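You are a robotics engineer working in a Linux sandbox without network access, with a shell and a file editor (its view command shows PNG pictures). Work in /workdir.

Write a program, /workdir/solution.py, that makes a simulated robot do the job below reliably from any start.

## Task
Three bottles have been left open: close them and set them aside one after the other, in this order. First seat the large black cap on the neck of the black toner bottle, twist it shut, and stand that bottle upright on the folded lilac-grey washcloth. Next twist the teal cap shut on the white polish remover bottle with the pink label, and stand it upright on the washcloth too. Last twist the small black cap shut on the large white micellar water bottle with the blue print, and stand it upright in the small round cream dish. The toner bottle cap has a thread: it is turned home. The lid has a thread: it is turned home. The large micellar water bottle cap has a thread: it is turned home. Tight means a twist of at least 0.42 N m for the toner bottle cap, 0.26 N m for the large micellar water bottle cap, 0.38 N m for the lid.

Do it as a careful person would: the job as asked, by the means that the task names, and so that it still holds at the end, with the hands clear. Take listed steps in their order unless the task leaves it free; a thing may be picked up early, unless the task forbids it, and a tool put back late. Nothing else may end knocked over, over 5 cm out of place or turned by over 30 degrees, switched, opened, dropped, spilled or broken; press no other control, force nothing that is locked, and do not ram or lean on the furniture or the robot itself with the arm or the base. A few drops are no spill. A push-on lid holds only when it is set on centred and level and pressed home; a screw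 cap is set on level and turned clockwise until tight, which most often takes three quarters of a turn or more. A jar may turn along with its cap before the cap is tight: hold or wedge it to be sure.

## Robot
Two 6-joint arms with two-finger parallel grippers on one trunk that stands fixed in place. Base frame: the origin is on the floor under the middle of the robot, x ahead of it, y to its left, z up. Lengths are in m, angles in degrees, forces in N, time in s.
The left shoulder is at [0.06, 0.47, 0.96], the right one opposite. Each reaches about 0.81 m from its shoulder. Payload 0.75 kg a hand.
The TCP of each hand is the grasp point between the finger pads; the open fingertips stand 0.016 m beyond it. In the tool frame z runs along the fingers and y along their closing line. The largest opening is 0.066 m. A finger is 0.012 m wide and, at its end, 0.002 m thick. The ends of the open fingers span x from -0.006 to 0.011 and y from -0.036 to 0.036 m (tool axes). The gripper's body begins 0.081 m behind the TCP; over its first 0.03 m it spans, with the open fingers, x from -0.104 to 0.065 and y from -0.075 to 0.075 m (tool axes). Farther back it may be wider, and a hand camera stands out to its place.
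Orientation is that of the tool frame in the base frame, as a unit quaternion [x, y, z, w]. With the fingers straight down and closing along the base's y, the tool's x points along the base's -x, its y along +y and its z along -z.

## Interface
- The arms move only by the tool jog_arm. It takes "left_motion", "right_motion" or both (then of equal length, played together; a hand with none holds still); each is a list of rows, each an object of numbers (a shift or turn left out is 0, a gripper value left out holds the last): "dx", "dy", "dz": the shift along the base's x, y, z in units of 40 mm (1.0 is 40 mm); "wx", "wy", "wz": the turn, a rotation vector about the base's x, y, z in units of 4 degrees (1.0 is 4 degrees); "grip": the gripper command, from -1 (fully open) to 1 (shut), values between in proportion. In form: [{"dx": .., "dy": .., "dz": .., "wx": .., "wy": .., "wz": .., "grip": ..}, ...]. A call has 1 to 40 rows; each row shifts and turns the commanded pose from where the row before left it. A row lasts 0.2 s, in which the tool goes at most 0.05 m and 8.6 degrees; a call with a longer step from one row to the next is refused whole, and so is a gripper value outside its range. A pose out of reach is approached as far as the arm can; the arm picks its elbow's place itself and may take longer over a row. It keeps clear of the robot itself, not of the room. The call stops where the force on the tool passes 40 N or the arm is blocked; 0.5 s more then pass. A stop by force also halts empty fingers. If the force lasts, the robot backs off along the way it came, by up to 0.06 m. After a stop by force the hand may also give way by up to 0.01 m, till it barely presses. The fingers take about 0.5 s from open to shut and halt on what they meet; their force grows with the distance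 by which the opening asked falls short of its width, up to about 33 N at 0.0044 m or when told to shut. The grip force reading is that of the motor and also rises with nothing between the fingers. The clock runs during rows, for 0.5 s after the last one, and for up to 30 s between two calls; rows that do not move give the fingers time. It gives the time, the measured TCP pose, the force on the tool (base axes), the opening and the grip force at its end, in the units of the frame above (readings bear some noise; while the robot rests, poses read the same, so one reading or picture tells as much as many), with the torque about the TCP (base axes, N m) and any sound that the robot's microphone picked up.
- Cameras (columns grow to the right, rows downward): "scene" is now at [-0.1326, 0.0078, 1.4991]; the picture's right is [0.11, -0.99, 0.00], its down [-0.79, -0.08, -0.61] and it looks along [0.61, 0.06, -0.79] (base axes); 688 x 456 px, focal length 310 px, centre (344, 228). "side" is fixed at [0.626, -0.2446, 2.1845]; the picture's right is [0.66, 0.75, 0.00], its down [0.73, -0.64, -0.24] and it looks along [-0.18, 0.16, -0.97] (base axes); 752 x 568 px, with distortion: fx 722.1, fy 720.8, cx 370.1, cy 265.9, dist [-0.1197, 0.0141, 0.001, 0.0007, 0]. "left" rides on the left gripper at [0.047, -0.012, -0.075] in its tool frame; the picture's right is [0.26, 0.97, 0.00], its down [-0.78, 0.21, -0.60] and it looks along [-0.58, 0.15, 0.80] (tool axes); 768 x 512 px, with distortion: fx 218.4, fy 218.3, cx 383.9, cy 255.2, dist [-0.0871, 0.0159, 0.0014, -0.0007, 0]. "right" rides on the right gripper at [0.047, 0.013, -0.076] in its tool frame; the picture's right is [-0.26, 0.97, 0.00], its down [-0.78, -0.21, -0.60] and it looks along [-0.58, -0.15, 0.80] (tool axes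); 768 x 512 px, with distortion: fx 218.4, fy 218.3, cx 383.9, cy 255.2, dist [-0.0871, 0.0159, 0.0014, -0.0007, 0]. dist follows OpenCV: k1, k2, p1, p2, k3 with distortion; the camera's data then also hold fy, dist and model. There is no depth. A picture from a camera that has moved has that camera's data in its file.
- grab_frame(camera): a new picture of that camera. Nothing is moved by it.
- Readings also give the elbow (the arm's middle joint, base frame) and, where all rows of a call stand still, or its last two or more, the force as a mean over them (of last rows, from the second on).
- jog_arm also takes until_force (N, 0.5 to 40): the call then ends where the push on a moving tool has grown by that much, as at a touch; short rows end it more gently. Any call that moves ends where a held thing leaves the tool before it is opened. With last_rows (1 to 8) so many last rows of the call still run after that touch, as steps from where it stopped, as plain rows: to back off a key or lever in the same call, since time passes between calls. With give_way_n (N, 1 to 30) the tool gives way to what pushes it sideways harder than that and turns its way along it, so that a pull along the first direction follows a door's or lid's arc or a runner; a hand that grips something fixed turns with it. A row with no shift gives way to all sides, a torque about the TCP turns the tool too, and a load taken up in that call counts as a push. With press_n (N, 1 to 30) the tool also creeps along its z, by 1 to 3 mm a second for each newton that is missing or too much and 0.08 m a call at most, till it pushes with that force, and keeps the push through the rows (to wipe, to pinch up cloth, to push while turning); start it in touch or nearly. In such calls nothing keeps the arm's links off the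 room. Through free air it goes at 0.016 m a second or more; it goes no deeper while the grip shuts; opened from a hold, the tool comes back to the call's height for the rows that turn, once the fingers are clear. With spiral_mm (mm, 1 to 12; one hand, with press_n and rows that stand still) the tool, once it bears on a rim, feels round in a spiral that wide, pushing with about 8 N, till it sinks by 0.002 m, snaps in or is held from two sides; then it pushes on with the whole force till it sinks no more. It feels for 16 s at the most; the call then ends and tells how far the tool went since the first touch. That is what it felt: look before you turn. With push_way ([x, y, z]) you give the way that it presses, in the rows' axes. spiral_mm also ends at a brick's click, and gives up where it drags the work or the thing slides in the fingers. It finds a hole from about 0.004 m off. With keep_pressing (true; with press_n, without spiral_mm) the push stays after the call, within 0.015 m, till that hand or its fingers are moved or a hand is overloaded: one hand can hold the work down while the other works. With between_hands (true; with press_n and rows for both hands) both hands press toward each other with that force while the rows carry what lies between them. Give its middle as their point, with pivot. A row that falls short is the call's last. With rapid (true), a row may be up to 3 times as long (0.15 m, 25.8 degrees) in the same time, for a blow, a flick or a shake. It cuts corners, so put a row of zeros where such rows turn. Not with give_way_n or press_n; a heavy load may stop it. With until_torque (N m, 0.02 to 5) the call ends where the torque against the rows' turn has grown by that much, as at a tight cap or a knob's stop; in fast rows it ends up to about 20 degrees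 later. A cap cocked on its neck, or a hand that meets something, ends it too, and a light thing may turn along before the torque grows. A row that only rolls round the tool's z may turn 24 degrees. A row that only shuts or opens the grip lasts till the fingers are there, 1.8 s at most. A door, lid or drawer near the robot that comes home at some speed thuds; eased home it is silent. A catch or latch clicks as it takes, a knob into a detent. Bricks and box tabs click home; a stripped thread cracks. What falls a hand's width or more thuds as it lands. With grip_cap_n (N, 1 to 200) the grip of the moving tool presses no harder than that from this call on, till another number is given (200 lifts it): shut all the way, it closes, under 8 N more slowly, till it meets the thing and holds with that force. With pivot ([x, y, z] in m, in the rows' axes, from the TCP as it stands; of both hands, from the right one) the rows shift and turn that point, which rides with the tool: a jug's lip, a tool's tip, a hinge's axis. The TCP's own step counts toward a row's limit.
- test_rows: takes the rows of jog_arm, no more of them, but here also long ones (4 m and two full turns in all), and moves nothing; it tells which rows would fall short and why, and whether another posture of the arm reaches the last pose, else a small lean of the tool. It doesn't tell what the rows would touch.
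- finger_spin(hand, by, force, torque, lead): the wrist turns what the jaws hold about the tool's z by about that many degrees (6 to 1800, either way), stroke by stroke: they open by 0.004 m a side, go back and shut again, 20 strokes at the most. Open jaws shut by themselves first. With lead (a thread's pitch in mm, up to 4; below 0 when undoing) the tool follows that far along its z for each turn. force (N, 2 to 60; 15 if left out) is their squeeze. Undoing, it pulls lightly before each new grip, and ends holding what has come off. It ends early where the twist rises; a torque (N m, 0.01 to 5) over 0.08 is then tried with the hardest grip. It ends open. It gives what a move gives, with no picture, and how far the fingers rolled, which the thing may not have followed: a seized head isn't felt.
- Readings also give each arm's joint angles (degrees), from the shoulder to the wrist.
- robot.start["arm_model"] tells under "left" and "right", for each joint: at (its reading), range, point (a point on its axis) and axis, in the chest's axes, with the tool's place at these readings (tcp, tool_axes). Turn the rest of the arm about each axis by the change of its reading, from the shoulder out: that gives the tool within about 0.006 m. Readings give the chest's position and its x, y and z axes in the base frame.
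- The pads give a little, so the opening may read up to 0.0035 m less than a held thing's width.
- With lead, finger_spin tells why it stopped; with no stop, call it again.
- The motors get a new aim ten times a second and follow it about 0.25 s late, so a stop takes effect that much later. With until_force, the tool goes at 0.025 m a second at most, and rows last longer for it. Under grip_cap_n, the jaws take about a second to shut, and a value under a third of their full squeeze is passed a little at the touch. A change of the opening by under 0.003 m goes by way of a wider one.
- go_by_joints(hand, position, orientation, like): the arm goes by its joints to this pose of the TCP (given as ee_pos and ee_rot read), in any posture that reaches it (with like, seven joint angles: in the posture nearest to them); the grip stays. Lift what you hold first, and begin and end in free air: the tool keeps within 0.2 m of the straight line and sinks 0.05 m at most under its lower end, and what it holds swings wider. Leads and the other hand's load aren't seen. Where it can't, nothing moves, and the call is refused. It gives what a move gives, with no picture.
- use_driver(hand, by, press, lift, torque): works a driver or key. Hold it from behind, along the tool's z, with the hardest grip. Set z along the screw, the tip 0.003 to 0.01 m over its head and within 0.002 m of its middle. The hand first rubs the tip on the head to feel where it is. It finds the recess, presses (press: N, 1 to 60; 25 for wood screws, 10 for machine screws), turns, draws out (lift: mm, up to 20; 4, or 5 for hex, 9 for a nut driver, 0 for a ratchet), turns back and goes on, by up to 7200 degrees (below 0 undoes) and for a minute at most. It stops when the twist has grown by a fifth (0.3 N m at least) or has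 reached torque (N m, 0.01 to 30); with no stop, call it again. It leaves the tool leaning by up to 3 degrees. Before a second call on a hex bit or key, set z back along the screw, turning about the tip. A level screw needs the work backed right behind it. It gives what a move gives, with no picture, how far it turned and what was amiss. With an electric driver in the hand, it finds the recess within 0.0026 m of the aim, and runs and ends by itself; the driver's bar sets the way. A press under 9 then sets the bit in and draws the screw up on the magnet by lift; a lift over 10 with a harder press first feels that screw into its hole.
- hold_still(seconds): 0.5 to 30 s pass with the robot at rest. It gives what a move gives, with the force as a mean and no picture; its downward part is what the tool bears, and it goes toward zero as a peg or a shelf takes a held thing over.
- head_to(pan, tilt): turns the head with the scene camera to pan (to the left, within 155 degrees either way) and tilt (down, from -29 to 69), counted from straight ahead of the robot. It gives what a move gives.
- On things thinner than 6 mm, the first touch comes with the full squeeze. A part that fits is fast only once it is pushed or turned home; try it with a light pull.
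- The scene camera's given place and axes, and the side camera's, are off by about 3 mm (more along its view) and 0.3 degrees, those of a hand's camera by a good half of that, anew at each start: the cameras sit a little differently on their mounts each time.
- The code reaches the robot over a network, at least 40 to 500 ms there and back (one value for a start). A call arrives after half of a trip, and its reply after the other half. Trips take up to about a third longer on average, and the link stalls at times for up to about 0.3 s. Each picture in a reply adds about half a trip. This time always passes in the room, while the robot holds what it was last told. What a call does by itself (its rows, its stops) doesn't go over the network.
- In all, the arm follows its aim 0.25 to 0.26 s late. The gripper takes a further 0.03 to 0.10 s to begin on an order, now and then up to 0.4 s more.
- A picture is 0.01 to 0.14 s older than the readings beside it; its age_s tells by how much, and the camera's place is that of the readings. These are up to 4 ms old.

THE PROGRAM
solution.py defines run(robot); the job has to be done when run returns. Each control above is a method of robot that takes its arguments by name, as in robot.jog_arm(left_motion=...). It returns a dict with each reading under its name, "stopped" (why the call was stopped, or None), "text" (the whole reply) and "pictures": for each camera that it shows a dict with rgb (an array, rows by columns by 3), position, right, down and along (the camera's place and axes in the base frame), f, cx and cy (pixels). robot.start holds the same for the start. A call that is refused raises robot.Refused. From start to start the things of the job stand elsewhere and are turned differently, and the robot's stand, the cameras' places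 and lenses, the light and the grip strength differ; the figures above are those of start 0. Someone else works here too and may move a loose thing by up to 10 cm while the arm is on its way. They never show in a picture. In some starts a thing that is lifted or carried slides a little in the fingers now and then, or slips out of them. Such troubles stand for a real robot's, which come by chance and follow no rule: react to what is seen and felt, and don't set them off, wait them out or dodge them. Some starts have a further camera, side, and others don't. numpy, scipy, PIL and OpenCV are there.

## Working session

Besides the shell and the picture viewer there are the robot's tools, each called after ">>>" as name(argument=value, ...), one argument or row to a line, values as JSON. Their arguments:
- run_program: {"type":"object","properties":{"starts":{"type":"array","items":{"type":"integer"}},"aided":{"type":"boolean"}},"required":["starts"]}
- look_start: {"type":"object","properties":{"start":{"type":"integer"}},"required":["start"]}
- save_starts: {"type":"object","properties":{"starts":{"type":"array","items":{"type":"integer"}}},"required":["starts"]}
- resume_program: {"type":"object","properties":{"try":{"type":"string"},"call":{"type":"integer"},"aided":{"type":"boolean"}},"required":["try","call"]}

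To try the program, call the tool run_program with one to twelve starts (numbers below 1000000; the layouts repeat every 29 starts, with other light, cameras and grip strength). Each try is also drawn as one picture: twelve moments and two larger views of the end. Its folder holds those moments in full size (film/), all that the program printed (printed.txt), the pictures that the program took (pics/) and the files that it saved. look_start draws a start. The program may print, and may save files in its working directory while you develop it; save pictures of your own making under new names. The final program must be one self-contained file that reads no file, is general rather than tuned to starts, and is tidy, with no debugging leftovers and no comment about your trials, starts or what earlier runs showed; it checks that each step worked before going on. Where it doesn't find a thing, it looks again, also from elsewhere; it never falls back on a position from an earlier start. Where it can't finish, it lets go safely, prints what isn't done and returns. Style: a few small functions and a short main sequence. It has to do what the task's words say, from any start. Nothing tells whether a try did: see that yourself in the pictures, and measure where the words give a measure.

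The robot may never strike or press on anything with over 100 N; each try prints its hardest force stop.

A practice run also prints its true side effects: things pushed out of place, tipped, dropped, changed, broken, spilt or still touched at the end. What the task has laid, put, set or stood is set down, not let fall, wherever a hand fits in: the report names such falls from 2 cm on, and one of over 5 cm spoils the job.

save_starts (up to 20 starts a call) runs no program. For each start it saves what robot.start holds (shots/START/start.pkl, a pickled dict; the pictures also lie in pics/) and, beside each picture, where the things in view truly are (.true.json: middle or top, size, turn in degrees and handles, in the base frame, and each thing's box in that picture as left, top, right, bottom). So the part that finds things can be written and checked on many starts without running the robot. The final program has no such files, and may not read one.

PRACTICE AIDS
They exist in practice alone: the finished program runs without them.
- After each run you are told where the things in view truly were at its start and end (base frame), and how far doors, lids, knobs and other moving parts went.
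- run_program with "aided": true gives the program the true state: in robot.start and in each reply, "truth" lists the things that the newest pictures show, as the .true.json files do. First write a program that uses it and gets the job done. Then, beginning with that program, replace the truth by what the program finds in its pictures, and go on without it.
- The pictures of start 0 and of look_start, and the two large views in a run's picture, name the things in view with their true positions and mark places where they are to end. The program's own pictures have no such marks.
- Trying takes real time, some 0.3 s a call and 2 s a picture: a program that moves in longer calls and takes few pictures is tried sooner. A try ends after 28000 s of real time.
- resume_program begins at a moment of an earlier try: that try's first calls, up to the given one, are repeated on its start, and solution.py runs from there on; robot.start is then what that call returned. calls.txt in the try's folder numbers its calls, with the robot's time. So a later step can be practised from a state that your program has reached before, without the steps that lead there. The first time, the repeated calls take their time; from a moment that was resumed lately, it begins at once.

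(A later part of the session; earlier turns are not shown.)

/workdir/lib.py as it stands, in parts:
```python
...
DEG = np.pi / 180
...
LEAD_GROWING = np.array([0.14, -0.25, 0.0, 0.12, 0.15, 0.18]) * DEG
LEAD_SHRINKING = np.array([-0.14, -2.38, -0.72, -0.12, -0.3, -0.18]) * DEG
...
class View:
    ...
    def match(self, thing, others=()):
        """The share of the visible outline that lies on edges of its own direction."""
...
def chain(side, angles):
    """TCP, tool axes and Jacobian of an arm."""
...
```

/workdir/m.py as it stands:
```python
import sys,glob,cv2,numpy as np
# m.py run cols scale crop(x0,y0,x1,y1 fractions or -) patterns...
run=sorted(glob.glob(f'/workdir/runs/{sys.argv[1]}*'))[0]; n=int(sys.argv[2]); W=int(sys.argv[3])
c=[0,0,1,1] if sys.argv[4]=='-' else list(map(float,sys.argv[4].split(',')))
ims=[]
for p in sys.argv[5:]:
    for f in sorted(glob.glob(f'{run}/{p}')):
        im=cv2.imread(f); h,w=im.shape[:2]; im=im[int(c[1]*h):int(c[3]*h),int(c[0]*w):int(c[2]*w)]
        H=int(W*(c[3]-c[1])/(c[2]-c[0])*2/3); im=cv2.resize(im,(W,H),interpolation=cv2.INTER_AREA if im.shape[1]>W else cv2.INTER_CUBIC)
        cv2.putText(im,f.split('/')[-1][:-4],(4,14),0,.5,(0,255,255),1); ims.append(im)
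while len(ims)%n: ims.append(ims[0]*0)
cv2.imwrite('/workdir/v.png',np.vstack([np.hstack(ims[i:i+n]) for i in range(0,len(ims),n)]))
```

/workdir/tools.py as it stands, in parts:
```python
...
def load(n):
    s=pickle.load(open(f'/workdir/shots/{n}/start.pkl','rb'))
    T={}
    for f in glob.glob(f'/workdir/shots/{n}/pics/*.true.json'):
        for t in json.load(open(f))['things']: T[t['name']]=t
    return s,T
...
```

```bash
cd /workdir && cat > l.sh <<'EOF'
# l.sh RUN from to
awk -v a=$2 -v b=$3 '{if(match($0,/^#[0-9]+/)) c=substr($0,2,RLENGTH-1)+0} c>=a&&c<=b' /workdir/runs/$1*/log.txt | grep -v "${5:-LOOK}\|^<< \(let_go\|bring\|carry\|close\|stand\|route\|free_h\|put_a\)\|^>> \(route\|free_p\|bring\)\|^!! \(bring\|close\|stand\|free_h\|put_a\)" | sed 's/  */ /g; s/\[ /[/g; s/, / /g; s/press_n=4 push_way=.0 0 -1./PRESS/; s/ T \[[^ ]* [^ ]* \([^]]*\)\]/ T\1/; s/\([^0-9]\)0\./\1./g' | awk '/^ miss/{sub(/\] \[.*/,"]"); printf "%s",$0; next}{printf "\n%s",$0}' | cut -c1-${4:-170}; echo
EOF
sh l.sh 022_start4 35 47; sh l.sh 022_start4 245 296; sh l.sh 022_start7 313 335
```

```text
 HELD toner bottle True .80 [-1.2 -.9 115.1] [-.004 .007 -1. ] foot [.3295 -.1715 .8598] err[2.7 -1.7 -.2] yaw 53 tilt 0 z[.859 1.016]
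#36 63s R1 p [.3349 -.1756 .9737] F [6.7 8.3 -3.4] T-.01 o .043 32.9 q [-.6 76.3 .1] miss [-.3 .6 -.1]
 HELD toner bottle True .76 [-1.3 -.9 114.8] [-.001 .007 -1. ] foot [.3388 -.1789 .8602] err[2.4 -2.1 .2] yaw 51 tilt 1 z[.859 1.016]
>> set_down #37 toner bottle
#38 66s R1 p [.3376 -.1757 .9735] F [11.0 12.3 1.8] T-.03 o .043 33.5 q [-.4 75.6 -.2] miss [2.7 -.1 1.8]
#39 69s R12 PRESS p [.3372 -.1766 .9551] F [5.0 5.7 3.3] T.01 o .043 33.2 q [-.3 70.7 -.2]
 HELD toner bottle True .72 [-1.2 -1. 115. ] [-.006 .009 -1. ] foot [.3431 -.1771 .8414] err[2.6 -2. .4] yaw 51 tilt 2 z[.84 .998]
!! set_down #40 the toner bottle does not reach the ground
>> free_hands #40
#41 71s L1 p [.4992 .472 1.0148] F [-3.3 1.5 -1.5] T-.06 o .066 .0 q [.7 -33.9 -.4] miss [-.8 2. -5.2]
>> put_away #41 toner bottle
 HELD toner bottle True .71 [-.7 -1.4 115.5] [-.008 .011 -1. ] foot [.3431 -.1777 .841 ] err[2.6 -2.4 -. ] yaw 51 tilt 2 z[.84 .997]
<< free_place #42 [.3384 -.1794 .82 ] | ton [.3431 -.1777 .841 ] err[2.6 -2.4 -. ] yaw 51 tilt 2 z[.84 .997]
>> set_down #42 toner bottle
#43 73s R1 p [.3352 -.1783 .958] F [-10.9 -13.1 -6.8] T.05 o .043 32.5 q [-.4 73.6 -.1] miss [2.7 . 2.9]
#44 74s R1 p [.3341 -.175 .9578] F [13.0 13.5 -.8] T-.02 o .043 33.2 q [-.6 73.2 .0] miss [1.7 3.3 2.7]
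#45 75s R1 p [.3314 -.178 .9558] F [12.2 14.8 -.5] T-.07 o .043 32.7 q [-.6 72.5 .0] miss [-1.1 .4 .7]
#46 76s R1 p [.3334 -.1781 .9556] F [.7 .9 2.2] T-.01 o .043 33.2 q [-.2 72.1 .0] miss [.9 .2 .5]
#47 77s R1 p [.3324 -.1788 .9554] F [-5.4 -6.7 -3.1] T-.02 o .043 32.9 q [-.5 72.4 .0] miss [-.1 -.4 .3]


 HELD teal cap True .90 [-2.4 -.7 20.4] [.018 .001 -1. ] foot [.3722 -.1581 .9529] err[2.2 -1.1 -.1] yaw 165 tilt 0 z[.953 .971]
#246 394s R12 PRESS spiral_mm=4 p [.3761 -.1502 .9694] F [4.6 1.3 18.2] T-.08 o .0259 31.4 q [-1.5 77.5 -167.3] the right tool went since the first touch: [.0029 .0035 -.
#247 397s R12 PRESS p [.3751 -.1493 .9695] F [6.9 5.2 19.0] T-.02 o .0259 31.3 q [-1.2 77.5 -167.4]
 HELD teal cap True .59 [-1.9 -1.9 20.1] [.011 .016 -1. ] foot [.3742 -.1527 .951 ] err[1.2 -.9 -. ] yaw 164 tilt 12 z[.948 .973]
#249 414s R12 PRESS spiral_mm=6 p [.3795 -.1454 .9659] F [.5 -5.1 15.9] T.0 o .0259 31.6 q [-1.5 77.5 -167.3] the right tool went since the first touch: [.0038 .0035 -.00
#250 417s R12 PRESS p [.38 -.145 .964] F [.0 -5.8 11.4] T.07 o .0259 31.6 q [-1.5 77.3 -167.3]
 HELD teal cap True .50 [-.5 -3.3 20.2] [.014 .026 -1. ] foot [.3798 -.1466 .9454] err[1.8 1.2 -1.6] yaw 162 tilt 33 z[.938 .974]
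<< seat #251 | pol [.3669 -.163 .8198] err[3. -2.5 -.7] yaw -21 tilt 1 z[.82 .954] | tea [.3798 -.1466 .9454] err[1.8 1.2 -1.6] yaw 162 tilt 33 z[.938 .974]
>> tighten #251 teal cap
#252 432s R40 press_n=4 until_torque=.15 p [.3831 -.1447 .9399] F [3.9 3.8 2.5] T-.06 o .0259 30.8 q [-1.5 73.5 164.7] stopped in row 40 (right hand): the torque grew by 
#253 441s R40 p [.385 -.1411 .936] F [16.7 19.9 2.3] T-.81 o .0259 31.6 q [-2.1 73.5 -163.7]
!! tighten #253 the teal cap did not screw home
>> free_hands #253
#254 444s R13 p [.3869 -.1387 1.0478] F [-14.1 -15.6 -9.5] T.02 o .0259 30.9 q [-1.3 94.0 -163.5] miss [1.6 2.2 9.5]
>> put_away #254 polish remover bottle
>> let_go #254 polish remover bottle
#255 445s L2 p [.3667 -.1621 .8851] F [.2 -.8 -.1] T-.05 o .0432 31.1 q [-.4 -23.9 -.5] miss [-6.1 -2.1 2.3]
#256 447s L4g p [.3689 -.161 .8854] F [-4.0 6.3 1.3] T.06 o .066 .1 q [.2 -23.9 -1.2]
#257 448s L4 p [.3444 -.1074 .8935] F [6.6 -14.2 -9.3] T.09 o .066 .1 q [.2 -32.6 -1.7] miss [1.6 .3 -2. ]
#258 449s L2 p [.3425 -.1072 .9252] F [7.5 -13.5 -8.7] T-.05 o .066 .1 q [-.6 -29.3 -1.0] miss [-.4 .6 .4]
#259 452s L10 p [.2631 .0564 .9329] F [5.8 -9.9 -8.6] T-.14 o .066 .0 q [-.5 -49.8 -1.3] miss [-.3 2.1 7.6]
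#260 455s L13 p [.501 .4744 1.0164] F [-10.0 .4 1.5] T-.08 o .066 .1 q [-.2 -31.1 -1.0] miss [-1.7 -.1 4.6]
>> put_away #260 teal cap
 HELD teal cap True .54 [-.7 -3.8 20.1] [.008 .021 -1. ] foot [.3866 -.1395 1.0288] err[1.5 1.3 -3.2] yaw 155 tilt 35 z[1.022 1.06]
<< free_place #261 [.4421 -.1121 .82 ] | tea [.3866 -.1395 1.0288] err[1.5 1.3 -3.2] yaw 155 tilt 35 z[1.022 1.06]
>> carry #261 teal cap
#262 459s R1 p [.3866 -.1377 1.0442] F [2.3 3.0 8.2] T-.03 o .0259 30.5 q [-1.1 94.2 -163.6] miss [-.3 1. 5.3]
 HELD teal cap True .58 [-2.4 -4.5 20.2] [.015 .021 -1. ] foot [.3844 -.1387 1.0255] err[1.5 2.2 -1.5] yaw 155 tilt 36 z[1.017 1.055]
#264 461s R1 p [.3891 -.1394 1.0386] F [2.8 2.9 7.9] T.0 o .0259 31.3 q [-.4 94.1 -163.6] miss [.3 -.9 -.1]
 HELD teal cap True .63 [-3.4 -3.7 24.6] [.007 .036 -.999] foot [.3858 -.1415 1.0153] err[. .2 -6.7] yaw 154 tilt 37 z[1.012 1.05]
#266 466s R15 p [.4191 -.1264 1.0388] F [-18.6 -18.3 -11.7] T.0 o .0259 30.6 q [-.5 98.2 -59.8] miss [1.7 -3.1 -4.4]
 HELD teal cap True .46 [-6.6 -3.1 23.8] [-.007 .047 -.999] foot [.4224 -.1233 1.0165] err[3. .6 -5.5] yaw 49 tilt 37 z[1.012 1.05]
#268 470s R15 p [.4408 -.1164 1.0409] F [8.8 8.9 7.4] T.07 o .0259 30.6 q [-.8 105.1 45.3] miss [2.2 -1.5 -1.3]
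 HELD teal cap True .62 [-8.4 -2.3 27.9] [-.021 .055 -.998] foot [.4518 -.124 1.0146] err[7. -5.5 -8.4] yaw -57 tilt 37 z[1.013 1.051]
>> set_down #269 teal cap
#270 472s R2 p [.4323 -.1048 1.0408] F [-22.9 -21.9 -13.4] T.0 o .0259 31.2 q [-.6 105.5 45.5] miss [1.3 -.3 -.1]
#271 473s R1 p [.4302 -.1055 1.04] F [24.6 23.9 11.5] T.01 o .0259 30.9 q [-.5 105.7 45.5] miss [-.8 -.9 -.9]
#272 474s R1 p [.4324 -.1034 1.0402] F [-22.0 -22.0 -13.4] T.07 o .0259 31.1 q [-.6 105.2 45.5] miss [1.4 1.1 -.7]
#273 475s R1 p [.4309 -.1045 1.0397] F [16.8 16.2 4.8] T-.02 o .0259 31.3 q [-.5 105.7 45.5] miss [-.1 .1 -1.2]
#274 476s R1 p [.431 -.1052 1.0377] F [24.7 23.8 12.5] T.0 o .0259 31.4 q [-.6 104.8 45.5] miss [.1 -.7 -. ]
#275 479s R12 PRESS p [.43 -.1059 1.0013] F [22.1 21.8 8.5] T.04 o .0259 31.1 q [-.6 95.7 45.6]
#276 482s R12 PRESS p [.4282 -.1076 .9643] F [21.0 20.2 3.8] T.04 o .0259 31.1 q [-.6 87.9 45.6]
#277 485s R12 PRESS p [.4271 -.1085 .9322] F [16.7 15.8 3.5] T.01 o .0259 31.2 q [-.6 81.2 45.7]
#278 488s R12 PRESS p [.4276 -.1076 .9085] F [5.7 4.9 6.3] T.0 o .0259 31.3 q [-.6 75.0 45.8]
 HELD teal cap True .71 [-9.4 -2.4 27.7] [-.028 .055 -.998] foot [.4407 -.1142 .882 ] err[7.8 -4.9 -10. ] yaw -58 tilt 37 z[.882 .919]
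!! set_down #279 the teal cap does not reach the ground
>> free_hands #279
#280 490s L1 p [.5042 .4775 1.0163] F [-5.6 1.4 3.0] T-.09 o .066 .0 q [.1 -31.3 -1.2] miss [1.6 3. 4.5]
>> put_away #280 teal cap
 HELD teal cap True .71 [-9.3 -2.5 28.2] [-.026 .054 -.998] foot [.4406 -.1142 .8814] err[8.7 -5. -9.7] yaw -58 tilt 37 z[.881 .919]
<< free_place #281 [.4421 -.1121 .82 ] | tea [.4406 -.1142 .8814] err[8.7 -5. -9.7] yaw -58 tilt 37 z[.881 .919]
>> set_down #281 teal cap
#282 491s R1 p [.4408 -.0934 .9121] F [-18.0 -19.0 -4.7] T-.01 o .0259 30.8 q [-.4 81.4 45.8] miss [11.9 11.9 3.7]
#283 493s R3 p [.4291 -.1044 .8911] F [19.7 19.6 -.3] T-.02 o .0259 31.2 q [-.5 79.4 45.8] miss [. 1.1 -17.3]
#284 494s R3 p [.4293 -.1073 .9059] F [-2.0 -1.5 -8.3] T-.02 o .0259 30.6 q [-.5 78.1 45.7] miss [.2 -1.8 -2.6]
#285 495s R1 p [.429 -.1059 .909] F [-1.2 -2.8 -9.8] T.02 o .0259 30.4 q [-.5 78.7 45.7] miss [-.1 -.4 .5]
#286 496s R1 p [.4293 -.1054 .9091] F [18.6 18.6 1.1] T.02 o .0259 30.8 q [-.5 78.1 45.7] miss [.3 .5 2.1]
#287 499s R12 PRESS p [.4298 -.1046 .8889] F [7.8 7.2 4.7] T-.02 o .0259 31.1 q [-.5 72.3 45.7]
 HELD teal cap True .69 [-9.7 -2.7 28.6] [-.028 .072 -.997] foot [.4435 -.1114 .8616] err[8.5 -5. -10.4] yaw -58 tilt 37 z[.862 .9]
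!! set_down #288 the teal cap does not reach the ground
>> free_hands #288
#289 500s L1 p [.5026 .4739 1.0116] F [2.9 1.2 5.4] T-.03 o .066 .1 q [-.3 -31.1 -1.6] miss [. -.6 -.2]
>> put_away #289 teal cap
 HELD teal cap True .70 [-9.5 -2.6 29. ] [-.025 .071 -.997] foot [.4433 -.1113 .8612] err[8.3 -4.9 -9.8] yaw -58 tilt 37 z[.862 .899]
<< free_place #290 [.4421 -.1121 .82 ] | tea [.4433 -.1113 .8612] err[8.3 -4.9 -9.8] yaw -58 tilt 37 z[.862 .899]
>> set_down #290 teal cap
#291 502s R1 p [.4297 -.1034 .8946] F [-15.7 -16.3 -2.9] T.06 o .0259 30.4 q [-.5 76.0 45.7] miss [1.1 2. 5.7]
#292 503s R1 p [.4306 -.1038 .8932] F [2.0 2.2 4.4] T.07 o .0259 30.8 q [-.3 76.0 45.7] miss [2. 1.6 4.3]
#293 504s R1 p [.4277 -.1065 .887] F [18.9 17.5 -1.4] T.02 o .0259 31.5 q [-.4 75.5 45.7] miss [-.9 -1. -1.9]
#294 504s R1 p [.4283 -.1056 .8897] F [6.7 6.9 -3.7] T.01 o .0259 30.9 q [-.5 75.2 45.8] miss [-.3 -.1 .8]
#295 505s R1 p [.4297 -.1034 .8897] F [3.9 3.5 4.2] T.04 o .0259 31.0 q [-.5 74.5 45.8] miss [1.4 2.2 2. ]
#296 508s R12 PRESS p [.4306 -.1024 .8571] F [4.7 4.3 6.4] T.0 o .0259 30.8 q [-.4 69.0 45.8]


#313 577s L7 p [.4055 -.0622 .9549] F [9.1 -17.2 -9.5] T.01 o .0515 33.0 q [.2 -27.8 -5.6] miss [-.1 .4 9.3]
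 HELD micellar water bottle True .77 [74.5 -1. 12.1] [-.987 .023 -.156] foot [.4216 -.0458 .8894] err[4.5 1.7 .4] yaw -73 tilt 1 z[.888 1.023]
>> set_down #315 micellar water bottle
#316 580s L1 p [.4061 -.0616 .9564] F [-4.1 5.5 -4.8] T.06 o .0515 32.1 q [.0 -27.9 -5.4] miss [.6 .6 3.5]
#317 583s L12 PRESS p [.4079 -.0633 .9354] F [-.2 .1 4.7] T-.04 o .0515 33.1 q [-.1 -32.6 -5.5]
 HELD micellar water bottle True .77 [74.5 .5 13.3] [-.986 .008 -.166] foot [.4283 -.0477 .8702] err[5.6 2. 1.1] yaw -73 tilt 2 z[.867 1.004]
!! set_down #318 the micellar water bottle does not reach the ground
>> free_hands #318
>> put_away #318 micellar water bottle
 HELD micellar water bottle True .76 [74.5 1.9 14.5] [-.984 -.004 -.177] foot [.4302 -.0478 .87 ] err[6.3 2. 2. ] yaw -73 tilt 2 z[.867 1.003]
<< free_place #319 [.4688 .0234 .82 ] | mic [.4302 -.0478 .87 ] err[6.3 2. 2. ] yaw -73 tilt 2 z[.867 1.003]
>> carry #319 micellar water bottle
#320 587s L1 p [.4109 -.0628 .9434] F [-.2 .6 -13.1] T-.01 o .0515 33.1 q [-.1 -29.0 -5.9] miss [2.4 . -2.1]
 HELD micellar water bottle True .76 [74.4 3.6 15.5] [-.984 -.003 -.18 ] foot [.4336 -.0459 .8777] err[7.5 1.6 .7] yaw -73 tilt 1 z[.877 1.012]
#322 590s L4 p [.43 -.0308 .9495] F [10.2 -15.0 -10.7] T-.04 o .0515 32.4 q [.1 -30.2 -5.8] miss [2. -.6 3.6]
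 HELD micellar water bottle True .79 [74.2 2.4 16.8] [-.982 .004 -.187] foot [.4513 -.0144 .8835] err[7.4 1.8 .5] yaw -70 tilt 1 z[.882 1.017]
#324 593s L4 p [.4479 .0059 .9473] F [11.4 -13.4 -11.1] T-.07 o .0515 32.8 q [-.1 -31.7 -5.2] miss [-.9 -.2 1.2]
 HELD micellar water bottle True .74 [74.2 2.5 16.8] [-.983 .005 -.183] foot [.4671 .0239 .8811] err[7.2 1.7 1.1] yaw -66 tilt 0 z[.88 1.014]
>> set_down #325 micellar water bottle
#326 595s L1 p [.4496 .0069 .9504] F [-7.5 6.1 -1.9] T.04 o .0515 32.6 q [.2 -32.4 -5.7] miss [. 1.8 3.1]
#327 596s L1 p [.4504 .006 .9518] F [-8.5 11.6 1.4] T-.05 o .0515 32.5 q [.0 -32.2 -5.3] miss [.8 .8 4.5]
#328 597s L1 p [.4495 .0049 .948] F [-7.5 10.4 .9] T.01 o .0515 32.8 q [.1 -31.5 -5.8] miss [-.1 -.5 .7]
#329 598s L1 p [.4491 .0048 .9453] F [-.2 1.1 4.1] T-.05 o .0515 32.5 q [.4 -31.4 -5.9] miss [-.4 -.1 -.7]
#330 601s L12 PRESS p [.4484 .0045 .9088] F [1.3 -1.4 4.6] T.03 o .0515 32.6 q [.4 -36.6 -5.8]
#331 605s L12 PRESS p [.4481 .0045 .8931] F [-5.8 6.7 9.7] T.0 o .0515 32.5 q [.3 -40.1 -5.7]
>> let_go #331 micellar water bottle
#332 606s L2 p [.4493 .0031 .896] F [-7.1 9.8 1.7] T-.05 o .0515 33.4 q [.3 -40.3 -5.6] miss [1.2 -1.3 2.9]
#333 608s L4g p [.4489 .0015 .8973] F [-4.6 5.5 .6] T.08 o .0659 .1 q [.3 -40.4 -5.6]
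#334 609s L4 p [.4104 .0417 .9079] F [9.0 -9.5 -9.4] T-.07 o .0659 .0 q [-.2 -45.1 -4.6] miss [1.1 -4.4 .1]
#335 MOVED large micellar water bottle cap [.365 .102 .895] (#334) [.358 .107 .847] 90
#335 610s L1 p [.4095 .0459 .9287] F [7.0 -10.6 -9.9] T.03 o .0659 .1 q [.2 -42.6 -5.1] miss [-.5 -.3 3.3]
```

```bash
cd /workdir && sh l.sh 022_start4 232 245; sh l.sh 022_start4 296 303 200 XXX; grep -h "LOOK" runs/022_start4/log.txt | awk '{n=substr($1,2)+0} n>250&&n<300' | grep -o '^#[0-9]*\|pol=[0-9.]*' | tr '\n' ' '; python3 m.py 022_start4 3 500 .3,.25,.7,.65 'fit_245*' 'fit_248*' 'fit_251*'; cp v.png v1.png;  python3 m.py 022_start4 3 500 - 'fit_269*' 'fit_279*' 'fit_288*'; python3 -c "
import cv2,numpy as np
cv2.imwrite('v.png',np.vstack([cv2.imread('v1.png'),cv2.imread('v.png')]))"
```

```text
 HELD teal cap True .89 [-1.6 -.8 20.5] [-.001 -.01 -1. ] foot [.3428 -.1857 .9775] err[1.8 -.7 1.5] yaw 165 tilt 0 z[.976 .995]
#233 364s R5 p [.367 -.1586 .9856] F [-13.3 -12.6 -6.3] T.0 o .0259 31.6 q [-.6 81.5 -168.0] miss [-.4 -.5 -2. ]
#234 365s R1 p [.3675 -.1575 .9859] F [1.2 -.4 -7.5] T-.04 o .0259 31.7 q [-.9 81.4 -168.0] miss [.2 .6 -1.7]
#235 366s R1 p [.368 -.1572 .9898] F [14.1 14.6 3.3] T-.03 o .0259 32.2 q [-.9 81.2 -168.0] miss [.6 .9 2.2]
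#236 367s R1 p [.3674 -.1586 .9876] F [2.1 2.2 5.5] T.03 o .0259 31.0 q [-.7 81.1 -168.1] miss [. -.5 -. ]
 HELD teal cap True .90 [-2.1 -.8 20.3] [.007 -. -1. ] foot [.3665 -.1627 .9689] err[1.6 -.7 .9] yaw 165 tilt 0 z[.968 .986]
#238 369s R2 p [.3688 -.1583 .9767] F [2.5 3.3 7.4] T-.01 o .0259 31.3 q [-.5 79.6 -168.1] miss [1. -.3 -.8]
#239 370s R1 p [.3665 -.1603 .976] F [14.6 13.8 3.1] T-.03 o .0259 31.2 q [-.6 79.5 -168.2] miss [-1.4 -2.3 -1.5]
#240 371s R1 p [.3654 -.1602 .9761] F [-8.9 -9.1 -2.1] T-.02 o .0259 31.4 q [-.6 79.5 -168.2] miss [-2.5 -2.2 -1.4]
#241 372s R1 p [.3668 -.1587 .9759] F [-11.3 -11.3 -2.6] T-.01 o .0259 30.9 q [-.7 79.6 -168.2] miss [-1. -.7 -1.6]
#242 372s R1 p [.3688 -.1568 .9782] F [.0 .4 -6.1] T.0 o .0259 30.8 q [-.9 79.3 -168.2] miss [1. 1.1 .6]
#243 373s R1 p [.3699 -.1562 .9764] F [-11.4 -11.7 -5.4] T.02 o .0259 31.6 q [-.8 79.2 -168.2] miss [1.1 .6 .2]
#244 376s R12 PRESS p [.373 -.1538 .9717] F [7.2 7.3 17.7] T-.02 o .0259 31.4 q [-.7 77.9 -168.2]
 HELD teal cap True .90 [-2.4 -.7 20.4] [.018 .001 -1. ] foot [.3722 -.1581 .9529] err[2.2 -1.1 -.1] yaw 165 tilt 0 z[.953 .971]


#296 508s R12 PRESS p [.4306 -.1024 .8571] F [4.7 4.3 6.4] T.0 o .0259 30.8 q [-.4 69.0 45.8]
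#297 511s R12 PRESS p [.4309 -.102 .842] F [-7.2 -7.4 6.6] T.02 o .0259 31.1 q [-.4 66.8 45.8]
>> let_go #297 teal cap
#298 512s R2 p [.4315 -.1026 .8424] F [-6.3 -6.2 -.5] T.03 o .0259 31.2 q [-.4 66.8 45.7] miss [.6 -.6 .4]
#299 515s R4g p [.4317 -.1027 .8425] F [-.7 -1.7 -.8] T-.02 o .066 .0 q [-.4 66.8 45.7]
#300 518s R10 p [.4336 -.1004 1.0357] F [-21.5 -20.9 -12.4] T.02 o .066 .0 q [-.5 105.8 45.9] miss [1.6 2.1 -3.2]
<< set_down #300 | tea [.4443 -.1088 .82 ] err[1.3 -1.8 . ] yaw -55 tilt 0 z[.82 .838]
#301 520s R8 p [.2493 -.3456 1.101] F [7.0 6.0 6.3] T.02 o .066 .0 q [-.4 97.0 1.0] miss [-.8 2.5 1.3]
>> survey #301
#302 LOOK scene shift [.1 .1 -.1] [. -. -.] dis=.58 sma=.01 mic=.54 ton=.80 pol=.12 tea=.81
>> find_cloth #302
<< find_cloth #302 (array([.5607 .1397 .829 ]) array([.7431 .6691 . ]))
#303 525s R7 p [.3411 -.0951 1.066] F [-13.1 -17.0 -11.4] T.0 o .066 .1 q [-.9 101.8 -10.1] miss [-5.4 -4.5 -3.1]

#251 pol=0.31 #261 pol=0.22 #263 pol=0.15 #265 pol=0.23 #267 pol=0.17 #269 pol=0.22 #279 pol=0.13 #281 pol=0.15 #288 pol=0.14 #290 pol=0.12 
```

View /workdir/v.png

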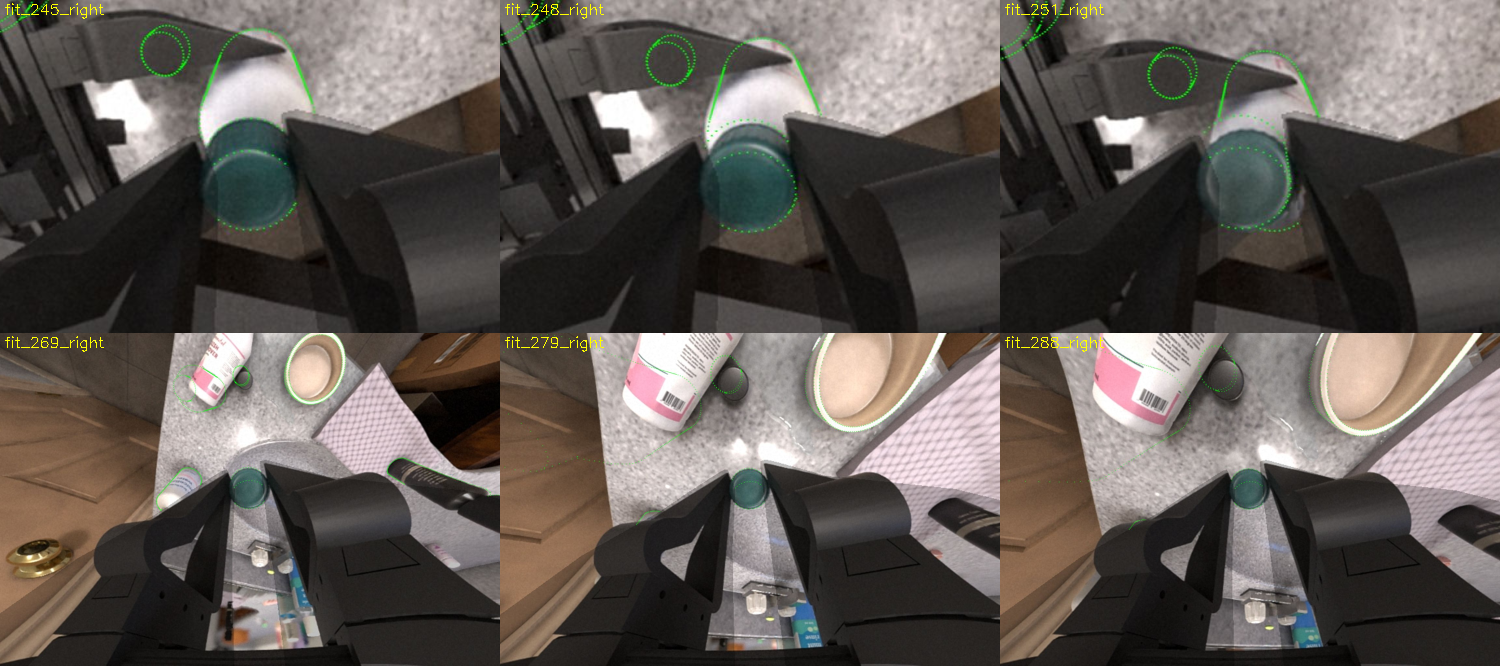

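```bash
cd /workdir && cat > j1.py <<'EOF'
import pickle,sys,numpy as np,re
from lib import *
np.set_printoptions(precision=2,suppress=True,linewidth=200,floatmode='fixed')
run=sys.argv[1]
L=pickle.load(open(f'runs/{run}/moves.pkl','rb'))
FT={}
for l in open(f'runs/{run}/log.txt'):
    m=re.match(r'#(\d+) .* F (\[.*?\]) T (\[.*?\])',l)
    if m: FT[int(m[1])]=np.r_[eval(m[2]),eval(m[3])]
for n,side,q0,c0,path,q1,_,op in L:
    if int(sys.argv[2])<=n<=int(sys.argv[3]):
        lead=c0-q0
        for a,ch in zip(path,np.diff([q0,*path],axis=0)*len(path)): lead=np.select([ch>.04*DEG,ch<-.04*DEG],[LEAD_GROWING,LEAD_SHRINKING],lead)
        c1=path[-1]+lead; J=chain(side,q1)[2]; k=[0,1,2,4]
        print(n,len(path),'want',((path[-1]-q0)/DEG)[k],'got',((q1-q0)/DEG)[k],'lead0',((c0-q0)/DEG)[k],'lead1',((c1-q1)/DEG)[k],'tau',(-J.T@FT[n])[k])
EOF
python3 j1.py 022_start4 233 243;  python3 j1.py 022_start4 42 47
```

```text
233 5 want [ 0.01  6.82 -7.97  1.24] got [-0.04  7.06 -7.94  1.40] lead0 [ 0.14 -0.25  0.00 -0.30] lead1 [-0.09 -0.49 -0.75 -0.01] tau [-0.27 -1.89 -5.96 -3.25]
234 1 want [ 0.05 -0.24 -0.03 -0.16] got [ 0.19  0.08 -0.17 -0.10] lead0 [-0.09 -0.49 -0.72 -0.01] lead1 [ 0.00 -2.70 -0.58 -0.36] tau [ 0.54 -3.63 -2.42 -0.22]
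235 1 want [-0.14 -0.32  0.14 -0.06] got [-0.02 -0.49 -0.03 -0.20] lead0 [ 0.00 -2.38 -0.58 -0.30] lead1 [-0.26 -2.21  0.17 -0.16] tau [-0.06  0.38  5.44  3.60]
236 1 want [-0.12  0.17  0.17  0.14] got [-0.16  0.00  0.42 -0.10] lead0 [-0.14 -2.21  0.00 -0.16] lead1 [-0.10 -0.08 -0.25  0.39] tau [-0.05  2.39  2.45  0.68]
238 2 want [ 0.02  0.56  1.12 -1.56] got [-0.19  0.75  0.99 -1.50] lead0 [-0.10 -0.25 -0.25  0.15] lead1 [ 0.12 -0.45  0.13 -0.36] tau [-0.23  2.72  2.77  0.36]
239 1 want [ 0.22 -0.20  0.13 -0.06] got [ 0.08 -0.41  0.74 -0.10] lead0 [ 0.12 -0.45  0.00 -0.30] lead1 [ 0.28 -2.17 -0.61 -0.26] tau [0.32 0.66 5.67 3.64]
240 1 want [ 0.14  0.21 -0.61  0.04] got [ 0.11 -0.11  0.15  0.00] lead0 [ 0.14 -2.17 -0.61 -0.26] lead1 [ 0.17  0.07 -1.48  0.19] tau [ 0.04 -0.54 -3.70 -2.37]
241 1 want [ 0.03  0.32 -0.76  0.04] got [ 0.05  0.37 -0.52  0.10] lead0 [ 0.14 -0.25 -0.72  0.15] lead1 [ 0.12 -0.30 -0.96  0.09] tau [-0.04 -1.14 -5.09 -3.44]
242 1 want [-0.02 -0.05 -0.24 -0.06] got [ 0.08 -0.04 -0.39 -0.30] lead0 [ 0.12 -0.30 -0.72  0.09] lead1 [ 0.02 -2.40 -0.57 -0.06] tau [-0.12 -3.10 -2.15 -0.37]
243 1 want [-0.08  0.32 -0.09  0.14] got [-0.09  0.35 -0.17 -0.10] lead0 [ 0.02 -2.38 -0.57 -0.06] lead1 [-0.13 -0.28 -0.64  0.39] tau [ 0.03 -1.92 -5.55 -3.08]
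43 1 want [ 0.41  0.21 -0.31  1.75] got [ 0.09  0.65 -1.50  2.90] lead0 [ 0.24 -1.02  1.37 -1.64] lead1 [ 0.45 -0.68  0.47 -1.00] tau [ 0.38 -2.38 -6.43 -3.01]
44 1 want [ 0.31 -0.43  1.19 -1.15] got [ 0.53  0.07 -0.05 -0.40] lead0 [ 0.14 -0.68  0.00 -0.30] lead1 [-0.08 -2.88  1.24 -1.05] tau [ 0.15 -0.70  4.71  3.32]
45 1 want [-0.22 -0.50  1.24 -0.75] got [-0.01 -0.64  1.30 -0.70] lead0 [-0.08 -2.38  0.00 -0.30] lead1 [-0.35 -2.23 -0.06 -0.35] tau [-0.38 -0.56  4.95  3.38]
46 1 want [-0.21  0.14 -0.06 -0.05] got [-0.41  0.02  0.02 -0.40] lead0 [-0.14 -2.23 -0.06 -0.30] lead1 [ 0.06 -0.12 -0.80  0.05] tau [-0.03  0.43  0.51 -0.22]
47 1 want [ 0.20  0.13 -0.08  0.35] got [0.18 0.01 0.03 0.30] lead0 [ 0.06 -0.25 -0.72  0.05] lead1 [ 0.16 -0.13 -0.83  0.20] tau [ 0.27 -0.83 -2.93 -1.27]
```

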